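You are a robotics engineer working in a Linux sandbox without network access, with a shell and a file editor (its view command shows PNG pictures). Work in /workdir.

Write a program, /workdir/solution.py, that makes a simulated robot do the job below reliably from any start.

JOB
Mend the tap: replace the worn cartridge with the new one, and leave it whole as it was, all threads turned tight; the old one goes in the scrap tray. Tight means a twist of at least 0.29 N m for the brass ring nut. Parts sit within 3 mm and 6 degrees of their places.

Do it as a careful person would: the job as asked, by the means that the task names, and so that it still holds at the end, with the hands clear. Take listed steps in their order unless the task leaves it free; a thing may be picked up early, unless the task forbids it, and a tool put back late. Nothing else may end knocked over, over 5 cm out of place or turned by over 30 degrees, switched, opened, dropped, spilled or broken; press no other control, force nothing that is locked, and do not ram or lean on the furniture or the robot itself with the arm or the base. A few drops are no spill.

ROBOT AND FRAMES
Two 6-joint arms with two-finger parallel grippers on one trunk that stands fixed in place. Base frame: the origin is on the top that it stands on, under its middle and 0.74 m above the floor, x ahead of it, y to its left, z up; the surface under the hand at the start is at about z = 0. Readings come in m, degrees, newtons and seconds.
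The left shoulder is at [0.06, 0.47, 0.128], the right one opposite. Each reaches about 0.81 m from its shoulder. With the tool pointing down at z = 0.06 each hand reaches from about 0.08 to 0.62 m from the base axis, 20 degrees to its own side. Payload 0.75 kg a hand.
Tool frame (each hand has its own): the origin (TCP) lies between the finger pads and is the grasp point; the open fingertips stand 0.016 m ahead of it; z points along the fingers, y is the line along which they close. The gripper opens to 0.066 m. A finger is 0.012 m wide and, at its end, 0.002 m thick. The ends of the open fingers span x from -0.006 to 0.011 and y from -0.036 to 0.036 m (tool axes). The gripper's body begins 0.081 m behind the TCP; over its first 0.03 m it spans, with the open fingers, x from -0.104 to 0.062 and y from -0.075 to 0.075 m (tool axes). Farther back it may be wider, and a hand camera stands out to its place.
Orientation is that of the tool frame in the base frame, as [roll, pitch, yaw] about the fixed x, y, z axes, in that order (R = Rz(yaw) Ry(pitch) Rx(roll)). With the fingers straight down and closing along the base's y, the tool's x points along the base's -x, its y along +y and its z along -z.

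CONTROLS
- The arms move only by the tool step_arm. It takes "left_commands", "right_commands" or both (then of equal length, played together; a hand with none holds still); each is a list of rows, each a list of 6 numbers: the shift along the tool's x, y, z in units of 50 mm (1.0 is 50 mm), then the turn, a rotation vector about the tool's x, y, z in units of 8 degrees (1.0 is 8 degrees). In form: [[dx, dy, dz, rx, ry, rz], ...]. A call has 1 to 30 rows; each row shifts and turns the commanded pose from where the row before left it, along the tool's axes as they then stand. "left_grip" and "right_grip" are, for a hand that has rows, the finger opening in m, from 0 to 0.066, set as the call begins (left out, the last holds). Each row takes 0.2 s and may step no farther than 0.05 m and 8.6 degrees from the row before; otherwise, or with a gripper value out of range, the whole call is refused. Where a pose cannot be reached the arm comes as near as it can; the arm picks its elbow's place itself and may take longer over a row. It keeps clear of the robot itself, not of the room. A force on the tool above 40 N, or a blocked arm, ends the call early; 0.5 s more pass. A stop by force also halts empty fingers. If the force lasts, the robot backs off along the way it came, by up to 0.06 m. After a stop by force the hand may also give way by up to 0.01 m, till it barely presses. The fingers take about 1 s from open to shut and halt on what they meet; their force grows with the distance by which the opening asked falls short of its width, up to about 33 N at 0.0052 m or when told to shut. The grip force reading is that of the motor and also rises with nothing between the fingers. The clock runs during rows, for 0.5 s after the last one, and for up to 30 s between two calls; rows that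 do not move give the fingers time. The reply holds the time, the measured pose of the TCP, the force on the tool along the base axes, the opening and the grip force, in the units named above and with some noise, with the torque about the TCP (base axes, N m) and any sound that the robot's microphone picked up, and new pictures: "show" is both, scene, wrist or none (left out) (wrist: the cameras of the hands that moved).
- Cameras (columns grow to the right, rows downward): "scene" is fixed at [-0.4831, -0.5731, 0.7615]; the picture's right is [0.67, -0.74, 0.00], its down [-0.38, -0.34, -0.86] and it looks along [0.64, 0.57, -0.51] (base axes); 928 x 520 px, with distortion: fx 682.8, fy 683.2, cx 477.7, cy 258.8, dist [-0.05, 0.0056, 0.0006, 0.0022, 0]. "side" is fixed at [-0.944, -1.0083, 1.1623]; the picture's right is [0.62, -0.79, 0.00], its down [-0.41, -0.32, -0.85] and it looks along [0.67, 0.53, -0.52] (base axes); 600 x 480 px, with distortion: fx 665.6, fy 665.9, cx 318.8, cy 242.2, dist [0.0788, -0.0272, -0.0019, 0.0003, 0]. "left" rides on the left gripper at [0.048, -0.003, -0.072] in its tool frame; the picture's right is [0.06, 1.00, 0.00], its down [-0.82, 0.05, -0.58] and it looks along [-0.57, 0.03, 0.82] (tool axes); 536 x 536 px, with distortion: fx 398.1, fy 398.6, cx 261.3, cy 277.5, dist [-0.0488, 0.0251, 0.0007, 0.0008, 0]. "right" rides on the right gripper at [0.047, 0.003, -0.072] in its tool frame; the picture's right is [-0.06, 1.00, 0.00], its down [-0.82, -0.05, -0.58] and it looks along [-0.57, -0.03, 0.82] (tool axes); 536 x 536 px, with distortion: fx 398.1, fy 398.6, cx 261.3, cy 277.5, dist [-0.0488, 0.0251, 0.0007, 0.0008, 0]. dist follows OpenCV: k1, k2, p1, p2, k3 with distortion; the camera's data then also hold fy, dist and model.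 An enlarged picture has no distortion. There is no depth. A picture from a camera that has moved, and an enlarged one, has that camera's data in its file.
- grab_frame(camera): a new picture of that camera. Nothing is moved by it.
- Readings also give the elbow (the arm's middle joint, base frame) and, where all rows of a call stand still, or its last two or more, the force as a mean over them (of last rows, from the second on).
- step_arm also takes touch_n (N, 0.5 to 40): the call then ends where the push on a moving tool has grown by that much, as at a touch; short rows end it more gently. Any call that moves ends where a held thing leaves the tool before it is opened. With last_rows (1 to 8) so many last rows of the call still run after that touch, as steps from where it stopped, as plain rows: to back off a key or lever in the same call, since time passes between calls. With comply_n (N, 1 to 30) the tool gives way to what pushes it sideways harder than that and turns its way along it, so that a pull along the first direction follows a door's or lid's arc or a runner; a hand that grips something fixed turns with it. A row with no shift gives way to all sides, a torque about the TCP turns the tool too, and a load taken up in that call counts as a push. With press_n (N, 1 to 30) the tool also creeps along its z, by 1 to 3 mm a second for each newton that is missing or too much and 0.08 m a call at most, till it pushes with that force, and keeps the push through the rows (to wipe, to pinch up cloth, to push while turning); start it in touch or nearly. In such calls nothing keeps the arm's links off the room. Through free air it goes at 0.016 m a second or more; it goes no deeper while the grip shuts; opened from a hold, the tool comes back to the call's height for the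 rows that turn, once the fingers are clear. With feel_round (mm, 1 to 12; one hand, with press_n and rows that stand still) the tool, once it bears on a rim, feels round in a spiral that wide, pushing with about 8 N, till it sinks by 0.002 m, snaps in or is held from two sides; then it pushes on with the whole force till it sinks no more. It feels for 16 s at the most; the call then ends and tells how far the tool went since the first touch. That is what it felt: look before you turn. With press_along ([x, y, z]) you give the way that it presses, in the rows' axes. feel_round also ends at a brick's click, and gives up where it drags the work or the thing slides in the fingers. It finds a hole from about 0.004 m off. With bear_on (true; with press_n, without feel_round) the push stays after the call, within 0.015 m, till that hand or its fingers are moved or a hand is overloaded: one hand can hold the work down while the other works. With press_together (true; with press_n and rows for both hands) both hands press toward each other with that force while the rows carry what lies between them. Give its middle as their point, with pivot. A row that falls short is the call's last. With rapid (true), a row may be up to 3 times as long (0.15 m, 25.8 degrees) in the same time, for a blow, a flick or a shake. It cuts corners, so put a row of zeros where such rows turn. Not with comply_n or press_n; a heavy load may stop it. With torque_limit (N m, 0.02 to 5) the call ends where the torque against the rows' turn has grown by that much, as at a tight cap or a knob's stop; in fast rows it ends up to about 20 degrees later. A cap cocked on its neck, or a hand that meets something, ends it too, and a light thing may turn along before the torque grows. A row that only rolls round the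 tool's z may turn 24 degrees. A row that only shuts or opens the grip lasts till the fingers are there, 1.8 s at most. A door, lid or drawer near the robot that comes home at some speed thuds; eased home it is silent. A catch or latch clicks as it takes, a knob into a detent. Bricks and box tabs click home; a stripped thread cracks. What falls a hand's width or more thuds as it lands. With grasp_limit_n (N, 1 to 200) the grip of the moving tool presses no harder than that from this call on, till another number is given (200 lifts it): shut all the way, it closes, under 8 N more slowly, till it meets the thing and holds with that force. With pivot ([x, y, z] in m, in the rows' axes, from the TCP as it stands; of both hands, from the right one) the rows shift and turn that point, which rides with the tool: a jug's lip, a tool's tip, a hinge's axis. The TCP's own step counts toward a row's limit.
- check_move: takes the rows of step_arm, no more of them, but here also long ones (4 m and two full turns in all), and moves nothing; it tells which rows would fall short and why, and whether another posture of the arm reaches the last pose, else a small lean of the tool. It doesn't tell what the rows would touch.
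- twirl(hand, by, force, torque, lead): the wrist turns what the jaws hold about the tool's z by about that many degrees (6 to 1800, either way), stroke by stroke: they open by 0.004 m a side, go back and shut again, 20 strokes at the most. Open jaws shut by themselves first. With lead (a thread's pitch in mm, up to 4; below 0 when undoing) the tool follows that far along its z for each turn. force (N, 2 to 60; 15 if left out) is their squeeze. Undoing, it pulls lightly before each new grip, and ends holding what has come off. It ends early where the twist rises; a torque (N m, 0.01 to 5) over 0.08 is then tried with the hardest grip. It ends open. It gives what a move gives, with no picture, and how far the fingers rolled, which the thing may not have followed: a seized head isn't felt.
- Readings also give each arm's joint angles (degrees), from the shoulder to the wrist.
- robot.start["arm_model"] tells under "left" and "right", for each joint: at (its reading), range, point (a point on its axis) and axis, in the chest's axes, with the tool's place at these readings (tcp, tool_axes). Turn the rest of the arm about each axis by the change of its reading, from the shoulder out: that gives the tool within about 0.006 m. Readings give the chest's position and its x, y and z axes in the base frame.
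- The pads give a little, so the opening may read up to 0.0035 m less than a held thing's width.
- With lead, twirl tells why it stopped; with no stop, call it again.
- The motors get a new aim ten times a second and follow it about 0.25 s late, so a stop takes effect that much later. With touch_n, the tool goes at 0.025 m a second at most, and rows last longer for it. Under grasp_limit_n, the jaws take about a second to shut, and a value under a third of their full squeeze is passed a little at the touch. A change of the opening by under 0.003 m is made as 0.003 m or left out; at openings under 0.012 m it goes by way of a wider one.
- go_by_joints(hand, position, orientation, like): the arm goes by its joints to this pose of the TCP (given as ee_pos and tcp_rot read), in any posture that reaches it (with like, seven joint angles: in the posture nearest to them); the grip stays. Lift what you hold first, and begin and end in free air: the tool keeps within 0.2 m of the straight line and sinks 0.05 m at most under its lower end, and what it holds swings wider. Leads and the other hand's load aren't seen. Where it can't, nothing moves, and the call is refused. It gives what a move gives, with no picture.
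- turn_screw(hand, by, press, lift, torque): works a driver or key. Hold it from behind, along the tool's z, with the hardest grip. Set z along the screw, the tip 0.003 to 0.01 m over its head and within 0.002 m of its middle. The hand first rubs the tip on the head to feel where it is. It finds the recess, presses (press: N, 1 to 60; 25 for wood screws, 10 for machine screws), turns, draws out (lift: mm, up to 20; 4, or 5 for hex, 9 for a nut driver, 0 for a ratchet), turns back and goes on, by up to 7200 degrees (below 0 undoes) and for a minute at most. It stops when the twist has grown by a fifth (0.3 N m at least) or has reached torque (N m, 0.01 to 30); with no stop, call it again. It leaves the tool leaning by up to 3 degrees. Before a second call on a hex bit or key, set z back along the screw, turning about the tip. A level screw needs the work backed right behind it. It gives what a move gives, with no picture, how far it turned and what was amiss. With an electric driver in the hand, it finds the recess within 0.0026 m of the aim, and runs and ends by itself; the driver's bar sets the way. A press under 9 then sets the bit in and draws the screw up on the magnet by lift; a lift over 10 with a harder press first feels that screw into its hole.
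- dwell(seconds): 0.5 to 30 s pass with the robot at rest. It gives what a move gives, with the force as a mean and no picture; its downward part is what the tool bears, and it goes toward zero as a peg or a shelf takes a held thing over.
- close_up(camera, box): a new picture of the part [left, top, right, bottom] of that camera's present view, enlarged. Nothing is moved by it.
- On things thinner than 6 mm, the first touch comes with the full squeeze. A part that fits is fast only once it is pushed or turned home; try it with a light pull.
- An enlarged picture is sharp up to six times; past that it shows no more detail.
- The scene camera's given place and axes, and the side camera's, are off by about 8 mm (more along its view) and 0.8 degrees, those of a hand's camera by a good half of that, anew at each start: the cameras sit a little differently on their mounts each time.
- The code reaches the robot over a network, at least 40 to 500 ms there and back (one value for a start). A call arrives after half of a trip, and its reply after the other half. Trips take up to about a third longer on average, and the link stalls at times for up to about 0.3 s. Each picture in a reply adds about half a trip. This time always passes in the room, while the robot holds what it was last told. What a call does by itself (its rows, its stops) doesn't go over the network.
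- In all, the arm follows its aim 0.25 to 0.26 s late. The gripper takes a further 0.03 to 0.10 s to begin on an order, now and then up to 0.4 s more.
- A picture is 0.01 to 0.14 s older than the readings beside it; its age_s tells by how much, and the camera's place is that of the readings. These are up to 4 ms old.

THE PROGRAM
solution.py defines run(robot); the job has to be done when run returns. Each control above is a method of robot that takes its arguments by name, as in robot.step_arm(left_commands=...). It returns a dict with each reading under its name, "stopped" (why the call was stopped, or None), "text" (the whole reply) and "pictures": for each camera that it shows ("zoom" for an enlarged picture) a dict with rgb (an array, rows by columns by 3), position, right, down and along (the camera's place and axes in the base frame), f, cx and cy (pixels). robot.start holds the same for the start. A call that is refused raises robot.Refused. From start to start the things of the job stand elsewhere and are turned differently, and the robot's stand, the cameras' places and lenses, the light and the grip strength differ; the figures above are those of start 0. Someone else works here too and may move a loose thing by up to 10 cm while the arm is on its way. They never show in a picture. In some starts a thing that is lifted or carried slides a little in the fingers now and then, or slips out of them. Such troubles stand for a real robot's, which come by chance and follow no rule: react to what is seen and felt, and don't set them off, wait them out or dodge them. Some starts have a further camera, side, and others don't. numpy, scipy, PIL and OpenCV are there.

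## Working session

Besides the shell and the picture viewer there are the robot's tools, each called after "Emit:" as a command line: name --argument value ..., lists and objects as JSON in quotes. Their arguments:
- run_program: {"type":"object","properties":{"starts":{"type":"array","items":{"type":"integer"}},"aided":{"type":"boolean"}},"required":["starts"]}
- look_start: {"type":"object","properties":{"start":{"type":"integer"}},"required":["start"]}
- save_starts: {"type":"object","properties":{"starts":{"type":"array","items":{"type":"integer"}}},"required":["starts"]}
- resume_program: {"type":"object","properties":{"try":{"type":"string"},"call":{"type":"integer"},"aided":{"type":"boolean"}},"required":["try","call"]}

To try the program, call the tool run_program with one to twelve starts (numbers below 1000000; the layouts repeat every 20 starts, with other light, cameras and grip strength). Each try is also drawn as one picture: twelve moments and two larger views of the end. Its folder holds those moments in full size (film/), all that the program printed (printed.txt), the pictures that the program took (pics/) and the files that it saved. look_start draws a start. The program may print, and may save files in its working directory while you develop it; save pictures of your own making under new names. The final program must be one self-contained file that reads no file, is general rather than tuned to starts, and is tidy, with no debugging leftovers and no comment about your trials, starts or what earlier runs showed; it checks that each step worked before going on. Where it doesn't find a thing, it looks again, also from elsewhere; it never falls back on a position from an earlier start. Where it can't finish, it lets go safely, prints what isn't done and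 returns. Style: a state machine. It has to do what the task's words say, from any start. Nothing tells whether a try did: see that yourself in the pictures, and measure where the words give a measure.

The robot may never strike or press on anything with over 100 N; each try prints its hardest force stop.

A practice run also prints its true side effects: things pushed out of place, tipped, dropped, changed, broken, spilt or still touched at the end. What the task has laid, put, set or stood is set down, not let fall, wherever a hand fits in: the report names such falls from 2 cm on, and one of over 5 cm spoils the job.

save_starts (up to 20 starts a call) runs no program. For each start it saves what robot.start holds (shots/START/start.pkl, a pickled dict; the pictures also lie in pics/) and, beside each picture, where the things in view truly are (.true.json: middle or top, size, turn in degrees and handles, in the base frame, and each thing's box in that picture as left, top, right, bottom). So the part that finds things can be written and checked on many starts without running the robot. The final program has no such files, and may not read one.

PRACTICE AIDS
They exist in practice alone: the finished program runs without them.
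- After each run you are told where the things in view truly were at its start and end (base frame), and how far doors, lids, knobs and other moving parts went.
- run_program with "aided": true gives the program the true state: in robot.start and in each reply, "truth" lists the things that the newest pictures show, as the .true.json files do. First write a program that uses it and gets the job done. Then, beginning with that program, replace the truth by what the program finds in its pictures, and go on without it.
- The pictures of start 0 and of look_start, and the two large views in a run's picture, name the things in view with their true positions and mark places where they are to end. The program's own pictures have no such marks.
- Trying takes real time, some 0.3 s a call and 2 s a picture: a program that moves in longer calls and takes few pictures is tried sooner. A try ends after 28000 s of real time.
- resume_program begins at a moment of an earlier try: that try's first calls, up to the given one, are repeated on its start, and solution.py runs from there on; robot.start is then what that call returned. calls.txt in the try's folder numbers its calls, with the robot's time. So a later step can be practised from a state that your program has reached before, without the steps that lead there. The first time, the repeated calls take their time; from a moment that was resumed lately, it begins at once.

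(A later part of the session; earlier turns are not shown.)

```bash
cd /workdir/src && cat g_job.py
```

```text
# ---------------------------------------------------------------- the job

NUT_PITCH = 0.00133
NUT_TWIST = 0.48        # N m beyond the wrist's own friction; the job asks for 0.29
LEAST_NUT_TWIST = 0.36


class Part:
    """A loose part of the tap; heights are those of its foot, or from its foot."""

    def __init__(self, name, seat, bite, grasp, width, prod=None, share=0.4):
        self.name, self.shape = name, SHAPES[name]
        self.seat = seat        # where it belongs on the tap
        self.bite = bite        # how far above its seat it begins to resist
        self.grasp = grasp      # where the TCP takes it
        self.width = width      # what the gripper then reads
        self.prod = prod        # the opening with which the fingertips press on its top
        self.share = share      # how much of its outline has to show
        self.opening = min(OPEN, width + 0.022)
        self.yaw = 0.0          # how it is turned on the tap
        self.pose = None
        self.grip = None        # the tool's pose in its frame, while it is held

    def grips(self, leans=(0,)):
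        return [hand_down(UP * (self.grasp + 0.003 * abs(lean) / 40), 0, lean * DEG) for lean in leans]

    def tools(self, pose, grip):
        """The tool poses with which it can be held at a pose; the lever's handle stays in the camera's view."""
        if isinstance(self.shape, Lever):
            return [pose @ upright(0, np.pi) @ grip]
        return round_about(pose[:3, 3], grip)

    @property
    def load(self):
        return apply(inverse(self.grip), self.shape.hull)

    @property
    def hover(self):
        """How far above its grasp the fingertips are clear of it."""
        return max(self.shape.height + TIP + 0.014 - self.grasp, 0.025)


class Mender:
    """The state machine: each state does one step, checks it and names the next state."""

    TRIES = 4

    def __init__(self, robot):
        self.robot = robot
        self.arms = [Arm(robot, hand) for hand in ("left", "right")]
        self.room = Room(self.arms)
        self.old = Part("worn cartridge", 0.082, 0.025, 0.056, 0.0226)
        self.new = Part("new cartridge", 0.082, 0.025, 0.056, 0.0226, prod=0.027)
        self.nut = Part("ring nut", 0.103, 0.004, 0.019, 0.048)
        self.lever = Part("lever", 0.140, 0.002, 0.023, 0.0473, prod=0.028)
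        self.build = [self.new, self.nut, Part("white ring", 0.123, 0.0, 0.0178, 0.0408),
                      Part("dome", 0.100, 0.002, 0.032, 0.053, prod=0.032), self.lever,
                      Part("button", 0.160, 0.002, 0.0255, 0.0203, prod=0.012)]
        self.stack = [self.old] + self.build[1:]    # what is on the tap, from the bottom up
        self.scrapped = False
        self.sights, self.survey, self.tray = [], None, None
        self.worker = self.arm = self.part = self.goal = None
        self.troubles = {}

    def run(self):
        state = "look_round"
        while state:
            try:
                state = getattr(self, state)()
            except Trouble as trouble:
                state = self.after(state, trouble)

    def after(self, state, trouble):
        """The state that follows a failed one."""
        print(f"{state}: {trouble}")
        key = (state, self.part)
        self.troubles[key] = self.troubles.get(key, 0) + 1
        if state == "give_up":
            return None
        if self.troubles[key] >= self.TRIES:
            return "give_up"
        return "recover" if self.part else "look_round"

    @property
    def tap(self):
        return self.survey.tap

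    # ------------------------------------------------------------ getting about

    @staticmethod
    def lookout(arm, swing):
        """A pose high over the arm's own side, swung toward the table's middle."""
        bearing = -np.sign(arm.chain.shoulder[1]) * swing * DEG
        return at_height(hand_down(arm.chain.shoulder + 0.24 * toward(bearing), bearing), SAFE_HEIGHT + 0.01)

    def park(self, arm):
        home = self.lookout(arm, 0)
        if norm(arm.pose[:3, 3] - home[:3, 3]) > 0.04:
            self.room.travel(arm, home)

    def use(self, arm):
        """Make this the arm at work, with the other one out of its way."""
        for other in self.arms:
            if other is not arm:
                self.park(other)
        self.arm = arm
        return arm

    def nearest(self, point):
        return min(self.arms, key=lambda arm: norm(arm.chain.shoulder - point))

    def look_at(self, point, distance, back, rolls=(0, -45, 45, -90, 90)):
        """A picture of the point by the arm at work, or None if it has no way to see it."""
        arm = self.arm
        tool = self.room.best(arm, vantages(arm, point, distance, back, rolls), OPEN, arm.load, need=0.02, headroom=0)
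        if tool is None:
            return None
        self.room.travel(arm, tool, OPEN)
        view = arm.look()
        if len(arm.load):
            view.hide(apply(arm.pose, arm.load))
        return view

    def fixed_views(self):
        return [View(self.robot.grab_frame(camera=name)["pictures"][name])
                for name in ("scene", "side") if name in self.robot.start["pictures"]]

    def views(self):
        """The pictures of the last look round, placed by the calibration as it now stands."""
        for view, arm, q in self.sights:
            if arm:
                view.pose = arm.pose_at(q) @ arm.mount
        return [view for view, _, _ in self.sights]

    def in_reach(self, point):
        return 0.13 < norm((self.nearest(point).chain.shoulder - point)[:2]) < 0.68 and abs(point[1]) < 0.6

    def glimpses(self, colour, height, width):
        """Places within reach where the last look round showed the colour, those most often seen first."""
        points = [point * [1, 1, 0] for view in self.views()[::-1] for point in view.blobs(colour, height, width)
                  if self.in_reach(point)]
        places = []
        for point in sorted(points, key=lambda point: -sum(norm(point - other) < 0.05 for other in points)):
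            if all(norm(point - place) > 0.08 for place in places):
                places.append(point)
        return places

    def tiles(self):
        """Places that cover the table between the arms."""
        points = [point for point in grid((0.25, 0.08, 0.42), (0, 0.18, -0.18, 0.36, -0.36), (0.0,)) if self.in_reach(point)]
        return [point for point in points if self.room.distances(point + UP * 0.2) > 0]

    # ------------------------------------------------------------ states: taking stock

    def look_round(self):
        self.sweep_table()
        return "find_tap"

    def sweep_table(self):
        self.sights = []
        for arm in self.arms:
            self.park(arm)
        self.sights += [(view, None, None) for view in self.fixed_views()]
        for arm in self.arms:
            for swing in (0, 30, 60, 90):
                self.room.travel(arm, self.lookout(arm, swing), OPEN)
                self.sights.append((arm.look(), arm, arm.q))
            self.park(arm)

    def find_tap(self):
        """Go over each red spot that may be the tap's button, until the whole tap shows below it."""
        spots = [(tap_under(view, point, YAWS, 0)[0], point) for view in self.views()
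                 for point in view.blobs(RED, BUTTON_TOP, 0.02) if self.in_reach(point)]
        for point in [point for _, point in sorted(spots, key=lambda spot: -spot[0])][:5] + self.tiles():
            arm = self.use(self.nearest(point))
            view = self.look_at(np.r_[point[:2], 0.1], SAFE_HEIGHT - 0.1, 0.05)
            for button in view.blobs(RED, BUTTON_TOP, 0.02) if view else []:
                score, tap = tap_under(view, button, span(175 * DEG, 9 * DEG), 8 * DEG)
                fit = Fit(view, tap_outline, tap, spread_of(0.01, 3 * DEG), reaches=(6, 4, 2.5, 2))
                if score > 0.5 and fit.share > 0.6 and arm.found_mount is not None:
                    self.survey = Survey(self.arms, upright(button, yaw_of(fit.pose)))
                    self.survey.add(arm, view, fit)
                    return "calibrate"
        raise Trouble("the tap is not found")

    def calibrate(self):
        """Look at the tap from several sides with each hand, until each sees it where it expects it."""
        self.worker = min(self.arms, key=lambda arm: norm(arm.chain.shoulder - self.tap[:3, 3]) - 0.05 * (arm is self.arm))
        rounds = ((0, 0.21, 0.05), (-55, 0.16, 0.04), (0, 0.15, 0.08), (55, 0.16, 0.04), (0, 0.14, 0.03))
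        closer = ((110, 0.14, 0.02), (55, 0.125, 0), (-55, 0.125, 0), (-110, 0.14, 0.02), (0, 0.12, 0))
        for arm in sorted(self.arms, key=lambda arm: arm is not self.worker):
            self.use(arm)
            seen = [self.sight_tap(*each) for each in (rounds + closer if arm is self.worker else rounds)]
            if arm is self.worker and (sum(miss < 0.05 for miss in seen) < 5 or min(seen[-3:]) > 0.0015):
                raise Trouble("the hand does not see the tap where it should")
        return "take_stock"

    def sight_tap(self, roll, distance, back):
        """Add one sight of the tap; returns how far its top was from where it was expected."""
        self.place_tap()
        view = self.look_at(self.tap[:3, 3] + UP * 0.1, distance, back, rolls=(roll,))
        if view is None or self.arm.found_mount is None:
            return np.inf
        top, doubt = apply(self.tap, UP * BUTTON_TOP), self.survey.doubt(self.arm)
        starts = [self.tap] + [tap_under(view, button, yaw_of(self.tap) + span(24 * DEG, 6 * DEG), 8 * DEG)[1]
                               for button in view.blobs(RED, BUTTON_TOP, 0.02) if norm(button - top) < 0.07]
        fit = max((Fit(view, tap_outline, self.tap, 4 * doubt, start, reaches=(8, 5, 3, 2)) for start in starts),
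                  key=lambda fit: fit.share)
        if fit.share < 0.6:
            return np.inf
        self.survey.add(self.arm, view, fit)
        return norm((apply(fit.pose, UP * BUTTON_TOP) - top)[:2])

    def place_tap(self):
        self.room.set_tap(self.tap)
        for part in self.stack:
            self.put(part, self.seat(part))

    def take_stock(self):
        """Chart the leaflet and the bare table, and find the new cartridge and the tray."""
        self.place_tap()
        views = self.views()
        leaflet, score = find_leaflet([view for view, arm, _ in self.sights if arm])
        if score > 0.2:
            self.room.solids["leaflet"] = [wedge(leaflet, 0.012)]
        self.room.chart(views, self.tap)
        for point in self.glimpses(YELLOW, 0.015, 0.11)[:1]:
            self.tray = upright(point)
            self.room.solids["tray"] = [post(self.tray, 0.09, TRAY[2])]
        for point in self.glimpses(BLUE, 0.028, 0.04)[:1]:
            self.put(self.new, upright(point))
        self.seek_tray()
        self.seek(self.new)
        self.use(self.worker)
        view = self.look_at(self.tap[:3, 3] + UP * 0.16, 0.1, 0.0, rolls=[
            wrap(yaw_of(self.tap) + side - self.worker.chain.bearing(self.tap[:3, 3])) / DEG for side in (np.pi, 2.4, -2.4)])
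        if view:
            _, lever = search(view, Lever.handle, self.seat(self.lever) @ nudges(yaw=span(60 * DEG, 0.5 * DEG)), nudges(), 0.001)
            self.lever.yaw = wrap(yaw_of(lever) - yaw_of(self.tap))
        self.place_tap()
        return "plan"

    # ------------------------------------------------------------ finding things again

    def seat(self, part):
        return self.tap @ upright(UP * part.seat, part.yaw)

    def put(self, part, pose):
        part.pose, part.grip = pose, None
        self.room.set_part(part)

    def places_to_look(self, last, colour, height, width):
        """Where to look for a thing: round its last place, where its colour shows in new pictures, then all over."""
        if last is not None:
            yield from ((last[:3, 3], rolls) for rolls in ((0, -45, 45), (90, 60), (-90, -60)))
        if colour in (RED, BLUE, YELLOW):
            self.sweep_table()
            yield from ((point, (0, -45, 45, -90, 90)) for point in self.glimpses(colour, height, width)[:4])
        yield from ((point, (0, -45, 45, -90, 90)) for point in self.tiles())

    def watcher(self, point):
        """The arm that looks at a point: the one at work if it is near enough."""
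        near = norm((self.arm.chain.shoulder - point)[:2]) < 0.62
        return self.arm if near or len(self.arm.load) else self.use(self.nearest(point))

    def seek(self, part):
        """Find a part that stands on the table."""
        shape = part.shape
        for point, rolls in self.places_to_look(part.pose, shape.colour, shape.height / 2, 2 * shape.radius):
            self.watcher(point)
            view = self.look_at(point, 0.2, 0.06, rolls)
            if view:
                fit = find_part(view, shape, upright(point * [1, 1, 0]), 0.13, 1.5 * DEG, 0.003)
                if fit.share > part.share + 0.1:
                    self.put(part, upright(fit.pose[:3, 3] * [1, 1, 0], yaw_of(fit.pose)))
                    return
        raise Trouble(f"the {part.name} is not found")

    def seek_tray(self):
        for point, rolls in self.places_to_look(self.tray, YELLOW, 0.015, 0.11):
            self.watcher(point)
            view = self.look_at(point, 0.25, 0.02, rolls)
            if view:
                score, tray = find_tray(view, upright(point * [1, 1, 0]), 0.12)
                if score > 0.55:
                    self.tray = tray
                    self.room.solids["tray"] = [block(tray, -np.array(TRAY), TRAY)]
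                    return
        raise Trouble("the scrap tray is not found")

    # ------------------------------------------------------------ holding parts

    def on_tap(self):
        return ["tap"] + [part.name for part in self.stack]

    def stack_top(self):
        return max([COLLAR_TOP] + [part.seat + part.shape.height for part in self.stack if part is not self.part])

    def come_round(self, tool):
        """Bring the open fingers down round the part in hand."""
        arm = self.arm
        arm.settle(raised(tool, 0.02), 0.001)
        arm.move(tool, stride=0.005)
        arm.settle(tool)
        arm.relax()

    def clasp(self):
        """Shut the fingers on the part, and check by its width that they have it."""
        arm, part = self.arm, self.part
        arm.grip(0.0)
        if abs(arm.width - part.width) > 0.003:
            raise Trouble(f"the fingers do not have the {part.name}")
        pose = part.pose if part is self.lever else upright(part.pose[:3, 3], heading_of(arm.pose))
        part.grip = inverse(frame(apply(arm.pose, apply(inverse(arm.pose), pose[:3, 3]) * [1, 0, 1]), pose[:3, :3])) @ arm.pose
        arm.load = part.load
        self.room.solids.pop(part.name, None)

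    def gauge(self):
        """See how the part now sits in the fingers."""
        arm, part = self.arm, self.part
        view = arm.look()
        expected, shifts = arm.pose @ inverse(part.grip), span(0.006, 0.0005)
        _, start = search(view, part.shape.round, [expected], nudges(x=shifts, z=shifts), 0.0006)
        fit = Fit(view, part.shape.outline, expected, spread_of((0.002, 0.0004, 0.002), np.array([0.3, 1, 2]) * DEG), start)
        if fit.share < part.share or abs(arm.width - part.width) > 0.003:
            raise Trouble(f"the {part.name} does not sit right in the fingers")
        part.grip = inverse(fit.pose) @ arm.pose
        arm.load = part.load

    def held_pose(self):
        return self.arm.pose @ inverse(self.part.grip)

    def let_go(self, pose):
        """Open the fingers round the part, which stays at that pose, and rise clear of it."""
        arm, part = self.arm, self.part
        arm.grip(part.opening)
        arm.load = NO_POINTS
        self.put(part, pose)
        arm.move(raised(arm.pose, part.hover), stride=0.008)

    # ------------------------------------------------------------ states: taking the tap apart

    def plan(self):
        if self.old in self.stack:
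            self.part = self.stack[-1]
            return "unscrew" if self.part is self.nut else "take_off"
        if not self.scrapped:
            self.part = self.old
        elif len(self.stack) < len(self.build):
            self.part = self.build[len(self.stack)]
        else:
            return "inspect"
        return "pick_up"

    def stance(self, tools, opening, load=NO_POINTS):
        """The best of these tool poses at the tap."""
        tool = self.room.best(self.use(self.worker), tools, opening, load, skip=self.on_tap())
        if tool is None:
            raise Trouble(f"the hand cannot get at the {self.part.name} on the tap")
        return tool

    def take_off(self):
        part = self.part
        tool = self.stance(part.tools(part.pose, part.grips()[0]), part.opening)
        self.room.travel(self.arm, at_height(tool, max(self.stack_top() + TIP + 0.014, tool[2, 3] + part.hover)), part.opening)
        self.come_round(tool)
        self.clasp()
        if self.arm.push(raised(tool, part.bite + 0.006), 32) > 0.002:
            raise Trouble(f"the {part.name} does not come off")
        return self.lift_off(tool)

    def lift_off(self, tool):
        part = self.part
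        self.arm.ease(tool)
        self.arm.move(at_height(tool, self.stack_top() + part.grasp + 0.014), stride=0.005)
        self.gauge()
        self.stack.remove(part)
        return "lay_down"

    def stroke(self):
        """The widest range of headings in which the hand can turn the nut."""
        bearing, clear = self.worker.chain.bearing(self.tap[:3, 3]), []
        headings = bearing + span(110 * DEG, 10 * DEG)
        tools = [self.seat(self.nut) @ hand_down(UP * self.nut.grasp, heading - yaw_of(self.tap)) for heading in headings]
        best = []
        for heading, gap in zip(headings, self.room.clearances(self.worker, tools, OPEN, skip=self.on_tap())):
            clear = clear + [heading] if gap > 0.008 else []
            best = max(best, clear, key=len)
        if len(best) < 7:
            raise Trouble("there is no room to turn the ring nut")
        return best[0], best[-1]

    def take_nut(self, heading):
        """Take hold of the nut on the tap; returns the tool's pose."""
        arm, nut = self.use(self.worker), self.nut
        tool = hand_down(nut.pose[:3, 3] + UP * nut.grasp, heading)
        if norm(arm.pose[:3, 3] - tool[:3, 3]) < 0.008:
            arm.grip(OPEN)
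            arm.move(tool)
            arm.settle(tool, 0.0008)
            arm.relax()
        else:
            self.room.travel(arm, at_height(tool, self.stack_top() + TIP + 0.014), OPEN)
            self.come_round(tool)
        self.clasp()
        return tool

    def turn_nut(self, angle, pace, **options):
        """Turn the held nut; returns how far it went and whether a torque limit ended that."""
        arm, nut = self.arm, self.nut
        before = arm.q[5]
        stopped = arm.spin(angle, pace, **options)
        height = nut.pose[2, 3] + NUT_PITCH * (arm.q[5] - before) / (2 * np.pi)
        nut.pose = at_height(self.tap, np.clip(height, nut.seat, nut.seat + nut.bite))
        return abs(arm.q[5] - before), stopped

    def unscrew(self):
        """Undo the nut stroke by stroke, trying it with a light pull after each."""
        low, high = self.stroke()
        for _ in range(int(2200 * DEG / (high - low))):
            self.take_nut(low)
            self.turn_nut(15 * DEG, 3 * DEG)
            self.turn_nut(high - low - 15 * DEG, 8 * DEG)
            tool = hand_down(self.nut.pose[:3, 3] + UP * self.nut.grasp, high)
            if self.arm.push(raised(tool, 0.008), 8) < 0.002:
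                return self.lift_off(tool)
            self.arm.relax()
        raise Trouble("the ring nut does not come off")

    # ------------------------------------------------------------ states: parts on the table

    def can_hold(self, arm, point, grip, need=0.008):
        """The best tool pose for the part in hand at a point, by that arm and grip, or None."""
        part = self.part
        return self.room.best(arm, round_about(point, grip), part.opening, skip=(part.name, "tray"), need=need)

    def relay(self, far):
        """Arm, grip and place by which the part can go between a far point and a place where the worker stands it up."""
        part, straight = self.part, self.part.grips()[0]
        for grip in part.grips((0, 12, -12, 24, -24, 36)):
            for arm in self.arms:
                if self.can_hold(arm, far, grip) is None:
                    continue

                def strain(point):
                    return max(each.chain.stretch(upright(point, each.chain.bearing(point)) @ raised(how, 0.05))
                               for each, how in ((arm, grip), (self.worker, straight))) + 0.1 * norm(point - far)

                for point in self.room.places(part.shape.radius, strain, skip=(part.name,))[:60]:
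                    if all(self.can_hold(each, point, how, 0.015) is not None
                           for each, how in ((arm, grip), (self.worker, straight))):
                        return arm, grip, point
        raise Trouble(f"there is no way to bring the {part.name} across")

    def way_to_take(self):
        """Arm and tool pose that take the part from the table; notes where it then goes."""
        part, point = self.part, self.part.pose[:3, 3]
        if part is self.old:
            self.goal = "tray"
            for grip in part.grips((0, 12, -12, 24, -24, 36)):
                for arm in self.arms:
                    tool = self.can_hold(arm, point, grip)
                    if tool is not None and self.can_hold(arm, self.tray[:3, 3], grip) is not None:
                        return arm, tool
        self.goal = "tap"
        tool = self.room.best(self.worker, part.tools(part.pose, part.grips()[0]), part.opening, skip=(part.name,))
        if tool is not None:
            self.goal = "table" if part is self.old else "tap"
            return self.worker, tool
        arm, grip, self.goal = self.relay(point)
        return arm, self.can_hold(arm, point, grip)

    def pick_up(self):
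        part = self.part
        arm, tool = self.way_to_take()
        self.room.travel(self.use(arm), raised(tool, part.hover + 0.02), part.opening)
        for doubt, height in ((0.02, part.hover), (0.004, 0.0)):
            fit = find_part(arm.look(), part.shape, part.pose, doubt, rise=0.001 if arm is self.worker else 0.0025)
            if fit.share < part.share:
                self.seek(part)
                return "pick_up"
            pose = upright(fit.pose[:3, 3], yaw_of(fit.pose if part is self.lever else part.pose))
            tool = pose @ inverse(part.pose) @ tool
            self.put(part, pose)
            if height:
                arm.settle(raised(tool, height), 0.0015)
        self.come_round(tool)
        self.clasp()
        arm.move(raised(tool, 0.03), stride=0.01)
        self.gauge()
        return "put_on" if isinstance(self.goal, str) and self.goal == "tap" else "lay_down"

    def place_for(self):
        """The tool pose that stands the held part where it is to go, and whether that is in the tray."""
        arm, part, goal = self.arm, self.part, self.goal
        self.goal = None
        if part is self.old:
            if self.can_hold(arm, self.tray[:3, 3], part.grip) is not None:
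                self.seek_tray()
                tool = self.can_hold(arm, self.tray[:3, 3] + UP * TRAY_FLOOR, part.grip)
                if tool is not None:
                    return tool, True
            goal = self.relay(self.tray[:3, 3])[2]

        def cost(point):
            return norm(point - self.tap[:3, 3]) + 0.8 * max(norm((point - arm.chain.shoulder)[:2]), 0.26)

        places = self.room.places(part.shape.radius + 0.004, cost)[:300]
        for point in [goal, *places] if isinstance(goal, np.ndarray) else places:
            tool = self.room.best(arm, round_about(point, part.grip), part.opening, part.load, need=0.012 if point is goal else 0.025)
            if tool is not None:
                return tool, False
        raise Trouble(f"there is no place for the {part.name}")

    def lay_down(self):
        arm, part = self.arm, self.part
        tool, in_tray = self.place_for()
        pose = tool @ inverse(part.grip)
        self.room.travel(arm, raised(tool, 0.045 if in_tray else 0.025))
        self.gauge()
        tool = pose @ part.grip
        arm.settle(raised(tool, 0.011), 0.002)
        left = arm.push(raised(tool, -0.012), 3, stride=0.002)
        if not 0.001 < left < 0.02:
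            raise Trouble(f"the {part.name} does not meet the table where it should")
        arm.relax()
        held = self.held_pose()
        self.let_go(upright(held[:3, 3], yaw_of(held)))
        if find_part(arm.look(), part.shape, part.pose, 0.004).share < part.share:
            raise Trouble(f"the {part.name} does not stand where it was set")
        self.scrapped |= in_tray
        return "plan"

    # ------------------------------------------------------------ states: building the tap up

    def put_on(self):
        """Lower the held part onto the tap until it rests on its seat, its thread or its catch."""
        arm, part, seat = self.arm, self.part, self.seat(self.part)
        tool = self.stance([seat @ part.grip] if part is self.lever else round_about(seat[:3, 3], part.grip),
                           part.opening, part.load)
        seat = tool @ inverse(part.grip)
        self.room.travel(arm, at_height(seat, self.stack_top() + 0.014) @ part.grip)
        for x, y in ((0, 0), (1, 0), (-1, 0), (0, 1), (0, -1)):
            self.gauge()
            tool = seat @ frame([0.0015 * x, 0.0015 * y, 0]) @ part.grip
            arm.settle(raised(tool, self.stack_top() + 0.007 - part.seat), 0.0005, part.grasp)
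            arm.push(raised(tool, -0.005), 7)
            if self.held_pose()[2, 3] < part.seat + part.bite + 0.0028:
                break
            arm.ease(tool)
            arm.move(raised(tool, self.stack_top() + 0.012 - part.seat), stride=0.005)
        else:
            raise Trouble(f"the {part.name} does not go on")
        if part.prod:
            arm.push(raised(tool, -0.005), 24 if part is self.new else 19, "snap", 0.002)
        snapped = "snap" in arm.heard
        arm.ease(tool)
        self.stack.append(part)
        if part is self.nut:
            arm.load = NO_POINTS
            self.put(part, raised(self.seat(part), part.bite))
            return "screw_on"
        self.let_go(self.seat(part))
        return "press_home" if part.prod and not snapped else "plan"

    def press_home(self):
        """Press on the part's top with the fingertips until it snaps in or sits at its height."""
        part = self.part
        top = part.seat + (0.037 if part is self.new else part.shape.height - 0.007 * (part is self.lever) * 0)
        tool = self.stance(round_about(self.tap[:3, 3] + UP * top, hand_down(UP * TIP, 0) @ frame([-0.0034, 0, 0])), part.prod)
        arm = self.arm
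        self.room.travel(arm, at_height(tool, part.seat + part.shape.height + TIP + 0.025), part.prod)
        arm.settle(raised(tool, 0.012))
        arm.push(raised(tool, -0.005), 30, "snap", 0.002)
        snapped, proud = "snap" in arm.heard, arm.pose[2, 3] - tool[2, 3]
        arm.ease(tool)
        arm.move(raised(tool, part.shape.height + part.seat - top + 0.02), stride=0.008)
        if not snapped and proud > 0.0012:
            raise Trouble(f"the {part.name} does not go home")
        return "plan"

    def screw_on(self):
        """Run the nut down its thread until the twist rises."""
        low, high = self.stroke()
        turned = 0.0
        while turned < 1700 * DEG:
            tool = self.take_nut(high)
            self.arm.move(raised(tool, -0.002), force=2.0)
            angle, stopped = self.turn_nut(low - high, 4 * DEG, torque_limit=0.15)
            turned += angle
            if stopped:
                return "tighten"
        raise Trouble("the ring nut does not take its thread")

    def tighten(self):
        arm = self.arm
        low, high = self.stroke()
        self.nut.pose = self.seat(self.nut)
        tool = self.take_nut(min(high, (low + high) / 2 + 40 * DEG))
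        arm.grip(OPEN)
        arm.spin(-6 * DEG, 2 * DEG, hold=2)
        friction = abs(arm.twist)
        self.clasp()
        twist = 0.0
        for _ in range(40):
            arm.spin(-1.5 * DEG, 2 * DEG, hold=2)
            twist = max(twist, abs(arm.twist) - friction)
            if twist > NUT_TWIST:
                break
        arm.relax()
        self.let_go(self.seat(self.nut))
        if twist < LEAST_NUT_TWIST:
            raise Trouble("the ring nut does not get tight")
        return "plan"

    # ------------------------------------------------------------ states: the end

    def recover(self):
        return "give_up"

    def inspect(self):
        for arm in self.arms:
            self.park(arm)
        print("The tap is mended and the worn cartridge is in the scrap tray.")
        return None

    def give_up(self):
        print("Not done.")
        return None


def run(robot):
    Mender(robot).run()
```

```bash
cd /workdir/src && cat b_cam.py d_shapes.py
```

```text
# ---------------------------------------------------------------- pictures

# How an edge shows: the colour weights that fall from inside to outside; ANY is any change of colour.
PALE, RED, BLUE, YELLOW, DARK, ANY = range(6)
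CONTRAST = np.array([[0, 0, 1], [1, -1, 0], [-0.7, 0, 0.7], [0.5, 0.3, -0.8], [-1, 0, 0], [0, 0, 0]])


class View:
    """A picture and the pose of its camera (x right, y down, z along)."""

    def __init__(self, picture):
        axes = rigid(np.array([picture["right"], picture["down"], picture["along"]], float).T)
        self.pose = frame(picture["position"], axes)
        self.focal = np.array([picture["f"], picture.get("fy", picture["f"])], float)
        self.centre = np.array([picture["cx"], picture["cy"]], float)
        self.dist = np.array(picture.get("dist", np.zeros(5)), float)
        self.rgb = np.asarray(picture["rgb"]).astype(np.float32)
        self.size = np.array(self.rgb.shape[1::-1])
        self.hidden = np.zeros(self.rgb.shape[:2], np.float32)
        self.blurs = {}

    def blurred(self, width):
        if width not in self.blurs:
            self.blurs[width] = cv2.GaussianBlur(self.rgb, (0, 0), width)
        return self.blurs[width]

    def project(self, points):
        """Pixels of points given in the camera's own frame."""
        flat = points[..., :2] / np.maximum(points[..., 2:], 1e-3)
        x, y = flat[..., 0], flat[..., 1]
        k1, k2, p1, p2, k3 = self.dist
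        r2 = np.minimum(x * x + y * y, 2.0)
        bulge = 1 + r2 * (k1 + r2 * (k2 + r2 * k3))
        bent = [x * bulge + 2 * p1 * x * y + p2 * (r2 + 2 * x * x), y * bulge + p1 * (r2 + 2 * y * y) + 2 * p2 * x * y]
        return np.stack(bent, -1) * self.focal + self.centre

    def pixels(self, points):
        return self.project(apply(inverse(self.pose), points))

    def scale(self, point):
        """Pixels per metre at a point of the base frame."""
        return self.focal[0] / max(apply(inverse(self.pose), point)[2], 0.03)

    def on_level(self, pixel, height):
        """The point at that height which shows at the pixel."""
        matrix = np.array([[self.focal[0], 0, self.centre[0]], [0, self.focal[1], self.centre[1]], [0, 0, 1]])
        flat = cv2.undistortPoints(np.array(pixel, float).reshape(1, 1, 2), matrix, self.dist).ravel()
        ray, eye = self.pose[:3, :3] @ np.r_[flat, 1], self.pose[:3, 3]
        return eye + ray * (height - eye[2]) / min(ray[2], -1e-3)

    @staticmethod
    def sample(image, pixels):
        rows = np.clip(pixels, -9, 9999).reshape(-1, pixels.shape[-2], 2).astype(np.float32)
        values = np.concatenate([cv2.remap(image, part[..., 0], part[..., 1], cv2.INTER_LINEAR,
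                                           borderMode=cv2.BORDER_REPLICATE)
                                 for part in np.array_split(rows, len(rows) // 30000 + 1)])
        return values.reshape(pixels.shape[:-1] + image.shape[2:])

    def shows(self, pixels, margin=3):
        inside = ((pixels > margin) & (pixels < self.size - 1 - margin)).all(-1)
        return inside & (self.sample(self.hidden, pixels) < 0.5)

    def hide(self, points):
        """Rule out the part of the picture that a body with these corner points covers."""
        cv2.fillConvexPoly(self.hidden, cv2.convexHull(np.round(self.pixels(points)).astype(np.int32)), 1.0)

    def across(self, pixels, normals, reach):
        """Colours along each normal in half-pixel steps, smoothed along the edge."""
        steps = np.arange(-reach, reach + 0.01, 0.5)
        lines = pixels[:, None] + steps[None, :, None] * normals[:, None]
        along = normals[:, None, ::-1] * [1, -1]
        return steps, sum(self.sample(self.rgb, lines + k * along) for k in (-1.5, -0.5, 0.5, 1.5)) / 4

    def blobs(self, colour, height, width):
        """Points at that height where a patch of the colour shows, about `width` across."""
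        r, g, b = self.blurred(0.8).transpose(2, 0, 1)
        mask = {RED: r - np.maximum(g, b) > 0.5 * (r + 20), BLUE: b - r > 0.35 * (b + 20),
                YELLOW: (np.minimum(r, g) - b > 0.55 * (g + 20)) & (g > 0.55 * r)}[colour]
        _, _, stats, middles = cv2.connectedComponentsWithStats(mask.astype(np.uint8))
        points = [(self.on_level(middle, height), area) for middle, area in zip(middles[1:], stats[1:, 4]) if area > 15]
        return [point for point, area in points if 0.4 < np.sqrt(area) / (width * self.scale(point)) < 1.7]


# ---------------------------------------------------------------- outlines

class Edges:
    """Points on a model's edges, their outward normals and how each shows."""

    def __init__(self, points, normals, kinds):
        self.points, self.normals = points, normals
        self.kinds = np.broadcast_to(kinds, len(points))

    def __len__(self):
        return len(self.points)

    def __add__(self, other):
        return Edges(np.r_[self.points, other.points], np.r_[self.normals, other.normals],
                     np.r_[self.kinds, other.kinds])

    def only(self, keep):
        return Edges(self.points[keep], self.normals[keep], self.kinds[keep])

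    def moved(self, pose):
        return Edges(apply(pose, self.points), self.normals @ pose[:3, :3].T, self.kinds)


NO_EDGES = Edges(np.zeros((0, 3)), np.zeros((0, 3)), ANY)


def line_edges(eye, start, end, outward, count, kind, rounding=0.0):
    start, end = np.array(start, float), np.array(end, float)
    normal = unit(np.cross(end - start, eye - start))
    normal *= np.sign(normal @ outward)
    points = start + np.linspace(0, 1, count)[:, None] * (end - start) + rounding * normal
    return Edges(points, np.tile(normal, (count, 1)), kind)


def circle_edges(eye, radius, height, kind, count=48):
    angles = np.arange(count) * 2 * np.pi / count
    outward = np.c_[np.cos(angles), np.sin(angles), 0 * angles]
    points = outward * radius + UP * height
    normals = unit(np.cross(np.cross(UP, outward), eye - points))
    return Edges(points, normals * np.sign((normals * outward).sum(1))[:, None], kind)


def flank_edges(eye, radius, bottom, top, kind, count=6):
    """The two straight outlines of an upright cylinder."""
    edges, distance = NO_EDGES, norm(eye[:2])
    if distance > 1.2 * radius:
        for side in (-1, 1):
            outward = toward(np.arctan2(eye[1], eye[0]) + side * np.arccos(radius / distance))
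            edges += line_edges(eye, outward * radius + UP * bottom, outward * radius + UP * top, outward, count, kind)
    return edges


def slab_edges(eye, size, corner, kind, rounding=0.002):
    """The outline of a slab on the table; `size` is its half length, half width and height."""
    edges = NO_EDGES
    for axis, side in ((0, 1), (0, -1), (1, 1), (1, -1)):
        outward, along = side * np.eye(3)[axis], np.eye(3)[1 - axis] * (size[1 - axis] - corner)
        beyond = eye @ outward > size[axis]
        middle = outward * (size[axis] - rounding) + UP * (rounding if beyond else size[2] - rounding)
        edges += line_edges(eye, middle - along, middle + along, outward, 28, kind, rounding)
        if eye @ outward > size[axis] + 0.25 * eye[2]:
            crease = outward * (size[axis] - 0.0006) + UP * (size[2] - 0.0006)
            edges += line_edges(eye, crease - along, crease + along, outward, 20, ANY)
    return edges


def behind_cylinder(points, eye, radius, bottom, top):
    ray = eye - points
    a = (ray[:, :2] ** 2).sum(1) + 1e-12
    b = (points[:, :2] * ray[:, :2]).sum(1)
    room = b * b - a * ((points[:, :2] ** 2).sum(1) - radius ** 2)
    root = np.sqrt(np.maximum(room, 0))
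    ends = (np.array([[bottom], [top]]) - points[:, 2]) / (ray[:, 2] + 1e-12)
    first = np.maximum(np.maximum((-b - root) / a, ends.min(0)), 0)
    last = np.minimum(np.minimum((-b + root) / a, ends.max(0)), 1)
    return (room > 0) & (last > first)


def behind_box(points, eye, low, high):
    ends = (np.array([low, high])[:, None] - points) / (eye - points + 1e-12)
    return np.minimum(ends.max(0).min(1), 1) > np.maximum(ends.min(0).max(1), 0)


def contrast(inner, outer, kinds):
    """How strongly edges of these kinds show between two colours; the edges run along the last axis but one."""
    change = inner - outer
    strength = np.where(kinds == ANY, np.linalg.norm(change, axis=-1) / 1.7, (change * CONTRAST[kinds]).sum(-1))
    return strength / ((inner + outer).mean(-1) / 2 + 40)


def nearest_edges(view, edges, reach):
    """Where each edge point (camera frame) is seen: the strongest step within reach, nearer ones preferred."""
    pixels = view.project(edges.points)
    normals = unit(view.project(edges.points + 1e-4 * edges.normals) - pixels)
    steps, colours = view.across(pixels, normals, reach + 1)
    steps, strength = steps[1:-1], contrast(colours[:, :-2], colours[:, 2:], edges.kinds[:, None])
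    middle = strength[:, 1:-1]
    peaks = (middle >= strength[:, :-2]) & (middle > strength[:, 2:])
    merit = np.where(peaks, np.minimum(middle, 0.25), 0) * np.exp(-(steps[1:-1] / reach) ** 2)
    best, rows = merit.argmax(1) + 1, np.arange(len(pixels))
    a, b, c = (strength[rows, best + k] for k in (-1, 0, 1))
    offsets = steps[best] + 0.25 * np.clip((a - c) / (a - 2 * b + c - 1e-9), -1, 1)
    weights = np.clip((b - 0.02) / 0.08, 0, 1) * (merit.max(1) > 0)
    return pixels + offsets[:, None] * normals, normals, weights


def sweep(view, edges, poses, stride, least=1.0):
    """How well the edges show (up to 1) at each of many poses that lie about `stride` metres apart.

    Edges out of sight do not count against a pose while the share `least` of them is in sight.
    """
    if len(edges) < 8:
        return np.zeros(len(poses))
    gap = float(np.clip(round(0.8 * stride * view.scale(poses[len(poses) // 2, :3, 3])), 1.5, 24))
    poses = inverse(view.pose) @ poses
    swings = poses[:, :3, :3].transpose(0, 2, 1)
    points = edges.points @ swings + poses[:, None, :3, 3]
    pixels = view.project(points)
    normals = unit(view.project(points + 1e-4 * edges.normals @ swings) - pixels)
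    inner, outer = (view.sample(view.blurred(gap / 2), pixels + side * gap * normals) for side in (-1, 1))
    strength, shown = np.clip(contrast(inner, outer, edges.kinds) / 0.3, -0.7, 1), view.shows(pixels)
    return (strength * shown).sum(1) / np.maximum(shown.sum(1), least * len(edges))


def search(view, outline, centres, moves, stride, least=1.0):
    """The best score and pose among all `moves` of all `centres`."""
    best = (-1.0, centres[0])
    for centre in centres:
        edges = outline(apply(inverse(centre), view.pose[:3, 3]))
        scores = sweep(view, edges.only(slice(0, None, 2)), centre @ moves, stride, least)
        if scores.max() > best[0]:
            best = (scores.max(), centre @ moves[scores.argmax()])
    return best


class Fit:
    """A model's pose, fitted to a picture's edges under a Gaussian prior.

    `outline(eye)` gives the model's visible edges; `spread` is the prior's covariance for a nudge of `expected`.
    `share` tells how much of the outline is borne out by the picture.
    """

    NOISE = 0.6

    def __init__(self, view, outline, expected, spread, start=None, reaches=(5, 3, 2.5)):
        whiten = np.linalg.cholesky(np.linalg.inv(spread)).T
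        step = np.zeros(6) if start is None else step_of(inverse(expected) @ start)
        prior = inverse(view.pose) @ expected
        self.knowledge, self.share = np.zeros((6, 6)), 0.0
        for reach in reaches:
            pose = prior @ nudge(step)
            edges = outline(inverse(pose)[:3, 3])
            if len(edges):
                edges = edges.only(view.shows(view.project(apply(pose, edges.points))))
            if len(edges) < 16:
                self.share = 0.0
                break
            seen, normals, weights = nearest_edges(view, edges.moved(pose), reach)

            def misses(trial):
                return ((view.project(apply(prior @ nudge(trial), edges.points)) - seen) * normals).sum(1)

            rates = jacobian(misses, step, [1e-5] * 6)
            for scale in (reach / 2, reach / 3, reach / 4, reach / 5):
                miss = misses(step)
                trust = weights / (1 + (miss / scale) ** 2) ** 2 / max(self.NOISE, scale) ** 2
                self.knowledge = rates.T @ (rates * trust[:, None])
                step = step - np.linalg.solve(self.knowledge + whiten.T @ whiten,
                                              rates.T @ (miss * trust) + whiten.T @ whiten @ step)
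            self.share = ((abs(misses(step)) < 0.8) & (weights > 0.25)).mean()
        self.pose = expected @ nudge(step)


# ---------------------------------------------------------------- the fingers, in the tool frame

TIP = 0.016
MIRRORS = (np.array([1, -1, 1]), np.array([1, 1, 1]))


def finger_lines(width):
    """One finger's three outlines as (start, end, outward); the other finger is its mirror image."""
    y = width / 2 - 0.0002
    back, back_way = np.array([-0.0023, y, TIP]), np.array([-0.371, 0.1047, -1])
    flank, flank_way = np.array([0.00766, y + 0.0018, TIP]), np.array([0.197, 0.4446, -1])
    return ((back + 0.002 * back_way, back + 0.04 * back_way, [-0.3, -1, 0]),
            ([-0.0008, y, TIP], [0.0076, y + 0.0002, TIP + 0.0003], [0, -1, 0.3]),
            (flank + 0.001 * flank_way, flank + 0.014 * flank_way, [1, 0.3, 1]))


def hide_fingers(view, mount, width):
    for mirror in MIRRORS:
        (back, low, _), _, (flank, high, _) = finger_lines(width)
        corners = np.array([back + 1.6 * (low - back), [-0.0026, width / 2, TIP], [0.0094, width / 2, TIP],
                            [0.0094, width / 2 + 0.002, TIP], flank + 3 * (high - flank)])
        pixels = view.project(apply(inverse(mount), corners * mirror))
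        aside = pixels[-1, 0] + 400 * mirror[1]
        polygon = np.r_[pixels, [[aside, pixels[-1, 1]], [aside, 2000], [pixels[0, 0], 2000]]]
        cv2.fillPoly(view.hidden, [np.round(polygon).astype(np.int32)], 1.0)
    view.hidden = cv2.dilate(view.hidden, np.ones((9, 9), np.uint8))


def find_mount(view, tool, width):
    """The camera's true pose in the tool frame, from the fingers' outlines; None where they are not made out."""
    def outline(eye):
        return sum((line_edges(eye, start * mirror, end * mirror, outward * mirror, count, DARK) for mirror in MIRRORS
                    for (start, end, outward), count in zip(finger_lines(width), (16, 8, 12))), NO_EDGES)

    shifts = span(0.015, 0.001)
    _, start = search(view, outline, [tool], nudges(shifts, shifts, shifts), 0.001)
    fit = Fit(view, outline, tool, spread_of(0.006, 0.3 * DEG), start, reaches=(6, 4, 2.5, 2))
    return inverse(fit.pose) @ view.pose if fit.share > 0.7 else None


# ---------------------------------------------------------------- shapes

class Turned:
    """A part that is round about its z axis, with the origin at its foot; sizes are given in mm.

    `solids` are the cylinders (radius, bottom, top) that it fills; `rims` are its circular outlines and `creases`
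    the circles that also show against the part itself, both as (radius, height).
    """

    def __init__(self, colour, solids, rims, creases=()):
        self.colour = colour
        self.solids, self.rims, self.creases = (np.array(rows, float) / 1000 for rows in (solids, rims, creases))
        self.radius, self.height = self.solids[:, 0].max(), self.solids[:, 2].max()
        self.hull = np.array([self.radius * toward(k * np.pi / 4) + UP * z for k in range(8) for z in (0, self.height)])

    def hides(self, points, eye, margin=0.0):
        return np.any([behind_cylinder(points, eye, radius + margin, bottom - margin, top + margin)
                       for radius, bottom, top in self.solids], axis=0)

    def round(self, eye):
        """The edges that show alike however the part is turned."""
        outline = sum((circle_edges(eye, radius, height, self.colour) for radius, height in self.rims), NO_EDGES)
        for radius, bottom, top in self.solids:
            if self.colour != ANY and top - bottom > 0.012:
                outline += flank_edges(eye, radius, bottom + 0.001, top - 0.001, self.colour)
        beyond = outline.points + 0.0005 * outline.normals
        edges = outline.only(~self.hides(beyond + unit(beyond - eye), eye))
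        edges = sum((circle_edges(eye, radius, height, ANY) for radius, height in self.creases), edges)
        return edges.only(~self.hides(edges.points, eye, -0.0004))

    def outline(self, eye):
        return self.round(eye)


class Lever(Turned):
    """A round hub with a handle toward -x."""

    def __init__(self, *sizes):
        super().__init__(*sizes)
        self.hull = np.r_[self.hull, grid(np.linspace(-0.097, -0.037, 5), (-0.011, 0.011), (0.018, 0.034))]

    @staticmethod
    def handle(eye):
        return sum((line_edges(eye, [-0.03, side * 0.0097, 0.0235], [-0.09, side * 0.0097, 0.032], [0, side, 0], 24, ANY)
                    for side in (-1, 1)), NO_EDGES)

    def outline(self, eye):
        hub = self.round(eye)
        return hub.only((hub.points[:, 0] > -0.012) | (abs(hub.points[:, 1]) > 0.013)) + self.handle(eye)


CARTRIDGE = [(17.5, 0, 36), (16.5, 36, 37), (12, 37, 56), (11, 56, 57), (4.8, 57, 75)]
SHAPES = {
    "worn cartridge": Turned(ANY, CARTRIDGE, [(17.4, 1), (17.4, 36), (11.8, 56)], [(4.8, 74)]),
    "new cartridge": Turned(BLUE, CARTRIDGE, [(17.4, 6), (17.4, 36), (11.8, 56)], [(4.8, 74)]),
    "ring nut": Turned(YELLOW, [(24.2, 0, 20)], [(24.2, 0.5), (23.8, 19.5)], [(12.4, 20)]),
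    "white ring": Turned(PALE, [(20.6, 0, 9)], [(20.6, 0.5), (20.6, 8.5)], [(13.5, 9)]),
    "dome": Turned(ANY, [(27.3, 0, 34), (25.4, 34, 36.6), (21.5, 36.6, 39)], [], [(21.5, 39), (25.5, 36.6), (12.7, 39)]),
    "lever": Lever(ANY, [(23.8, 0, 24.5), (21, 24.5, 27)], [], [(21, 27), (23.6, 24.5), (8.2, 27)]),
    "button": Turned(RED, [(6.5, 0, 8), (10.8, 8, 15), (9.8, 15, 16)], [(10.8, 8.5), (10.8, 15)]),
}

PLATE = (0.055, 0.062, 0.018)
SPOUT = ((-0.128, -0.019, 0.04), (0, 0.019, 0.085))
COLLAR_TOP, BUTTON_TOP = 0.111, 0.1745
TRAY = (0.065, 0.055, 0.03)
TRAY_FLOOR = 0.004
LEAFLET = (0.0965, 0.21, 0.265)
LEAFLET_RIDGE = 0.028


def tap_outline(eye):
    """The whole tap's foot plate and button; its spout points toward -x."""
    plate = slab_edges(eye, PLATE, 0.006, PALE)
    hidden = behind_cylinder(plate.points, eye, 0.031, 0.02, 0.14) | behind_box(plate.points, eye, *SPOUT) \
        | behind_cylinder(plate.points, eye, 0.026, 0.14, 0.168) \
        | behind_box(plate.points, eye, (-0.1, -0.015, 0.15), (0, 0.015, 0.177))
    rim = circle_edges(eye, 0.011, BUTTON_TOP, RED)
    return plate.only(~hidden) + rim.only(((eye - rim.points)[:, :2] * rim.points[:, :2]).sum(1) < 5e-5)


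def tap_with_spout(eye):
    """The tap's outline with the sides of its spout, which tell how it is turned."""
    return sum((line_edges(eye, [-0.06, side * 0.015, 0.066], [-0.12, side * 0.015, 0.081], [0, side, 0], 24, PALE)
                for side in (-1, 1)), tap_outline(eye))


def tray_outline(eye):
    edges = slab_edges(eye, TRAY, 0.014, YELLOW)
    return edges.only(edges.kinds == YELLOW)


def leaflet_outline(eye):
    """The printed face of the standing leaflet, which looks toward -x."""
    depth, width, height = LEAFLET
    corners = np.array([[-depth, -width, 0], [-depth, width, 0], [LEAFLET_RIDGE, width, height],
                        [LEAFLET_RIDGE, -width, height]])
    return sum((line_edges(eye, 0.93 * a + 0.07 * b, 0.07 * a + 0.93 * b, a + b - 2 * corners.mean(0), 12, PALE)
                for a, b in zip(corners, np.roll(corners, -1, 0))), NO_EDGES)


# ---------------------------------------------------------------- finding things

def tap_under(view, button, yaws, tilt):
    """Score and pose of a tap whose button shows where that point does, for a view that may be off by `tilt`."""
    eye, top = view.pose[:3, 3], frame(UP * BUTTON_TOP)
    centres = [upright(eye + (button - eye) * depth, yaw) @ inverse(top)
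               for yaw in yaws for depth in 1 + span(tilt, 0.07)]
    tilts = span(tilt, 2 * DEG)
    _, pose = search(view, tap_with_spout, centres, top @ nudges(roll=tilts, pitch=tilts) @ inverse(top), 0.005)
    centres = [frame(unit(button - eye) * depth) @ pose for depth in span(0.012, 0.006)]
    tilts = span(2 * DEG, 0.7 * DEG)
    moves = top @ nudges(roll=tilts, pitch=tilts, yaw=span(6 * DEG, 2 * DEG)) @ inverse(top)
    return search(view, tap_with_spout, centres, moves, 0.002)


def find_leaflet(views):
    """The leaflet's pose that agrees best with all views, and its mean score in the best two."""
    def scores(poses, stride):
        return np.array([np.concatenate([sweep(view, outline, part, stride) for part in np.array_split(poses, 40)])
                         for view in views])

    outline = leaflet_outline(np.array([-1.0, 0.0, 0.6]))
    poses = nudges(np.arange(-0.1, 0.8, 0.03), span(0.8, 0.03), yaw=span(100 * DEG, 10 * DEG))
    shifts = span(0.03, 0.0075)
    around = nudges(shifts, shifts, yaw=span(9 * DEG, 1.5 * DEG))
    poses = np.concatenate([pose @ around for pose in poses[np.argsort(-scores(poses, 0.025).sum(0))[:8]]])
    fine = scores(poses, 0.012)
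    best = fine.sum(0).argmax()
    return poses[best], np.sort(fine[:, best])[-2:].mean()


def find_part(view, shape, guess, doubt, tilt=0.5 * DEG, rise=0.0015):
    """The fit of an upright part within `doubt` of where it is guessed to stand."""
    pose, tile = guess, min(doubt, 0.02)
    if doubt > 0.005:
        tiles = span(doubt - tile, 2 * tile)
        _, pose = search(view, shape.round, guess @ nudges(tiles, tiles), nudges(span(tile, 0.002), span(tile, 0.002)),
                         0.002)
    shifts = span(min(doubt, 0.003), 0.0005)
    _, pose = search(view, shape.round, [pose], nudges(shifts, shifts, span(2 * rise, 0.001)), 0.0006)
    if isinstance(shape, Lever):
        yaws = span(180 * DEG if doubt > 0.03 else 12 * DEG, 1.5 * DEG)
        _, pose = search(view, shape.handle, pose @ nudges(yaw=yaws), nudges(), 0.0015)
    return Fit(view, shape.outline, at_height(pose, guess[2, 3]), spread_of((0.003, 0.003, rise), (tilt, tilt, 2 * DEG)),
               pose)


def find_tray(view, guess, doubt):
    """Score and pose of the tray within `doubt` of the guess."""
    shifts = span(doubt, 0.008)
    centres = guess @ nudges(yaw=span(90 * DEG, 9 * DEG))
    _, pose = search(view, tray_outline, centres, nudges(shifts, shifts), 0.008, 0.55)
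    shifts = span(0.008, 0.002)
    return search(view, tray_outline, [pose], nudges(shifts, shifts, yaw=span(9 * DEG, 3 * DEG)), 0.003, 0.55)
```

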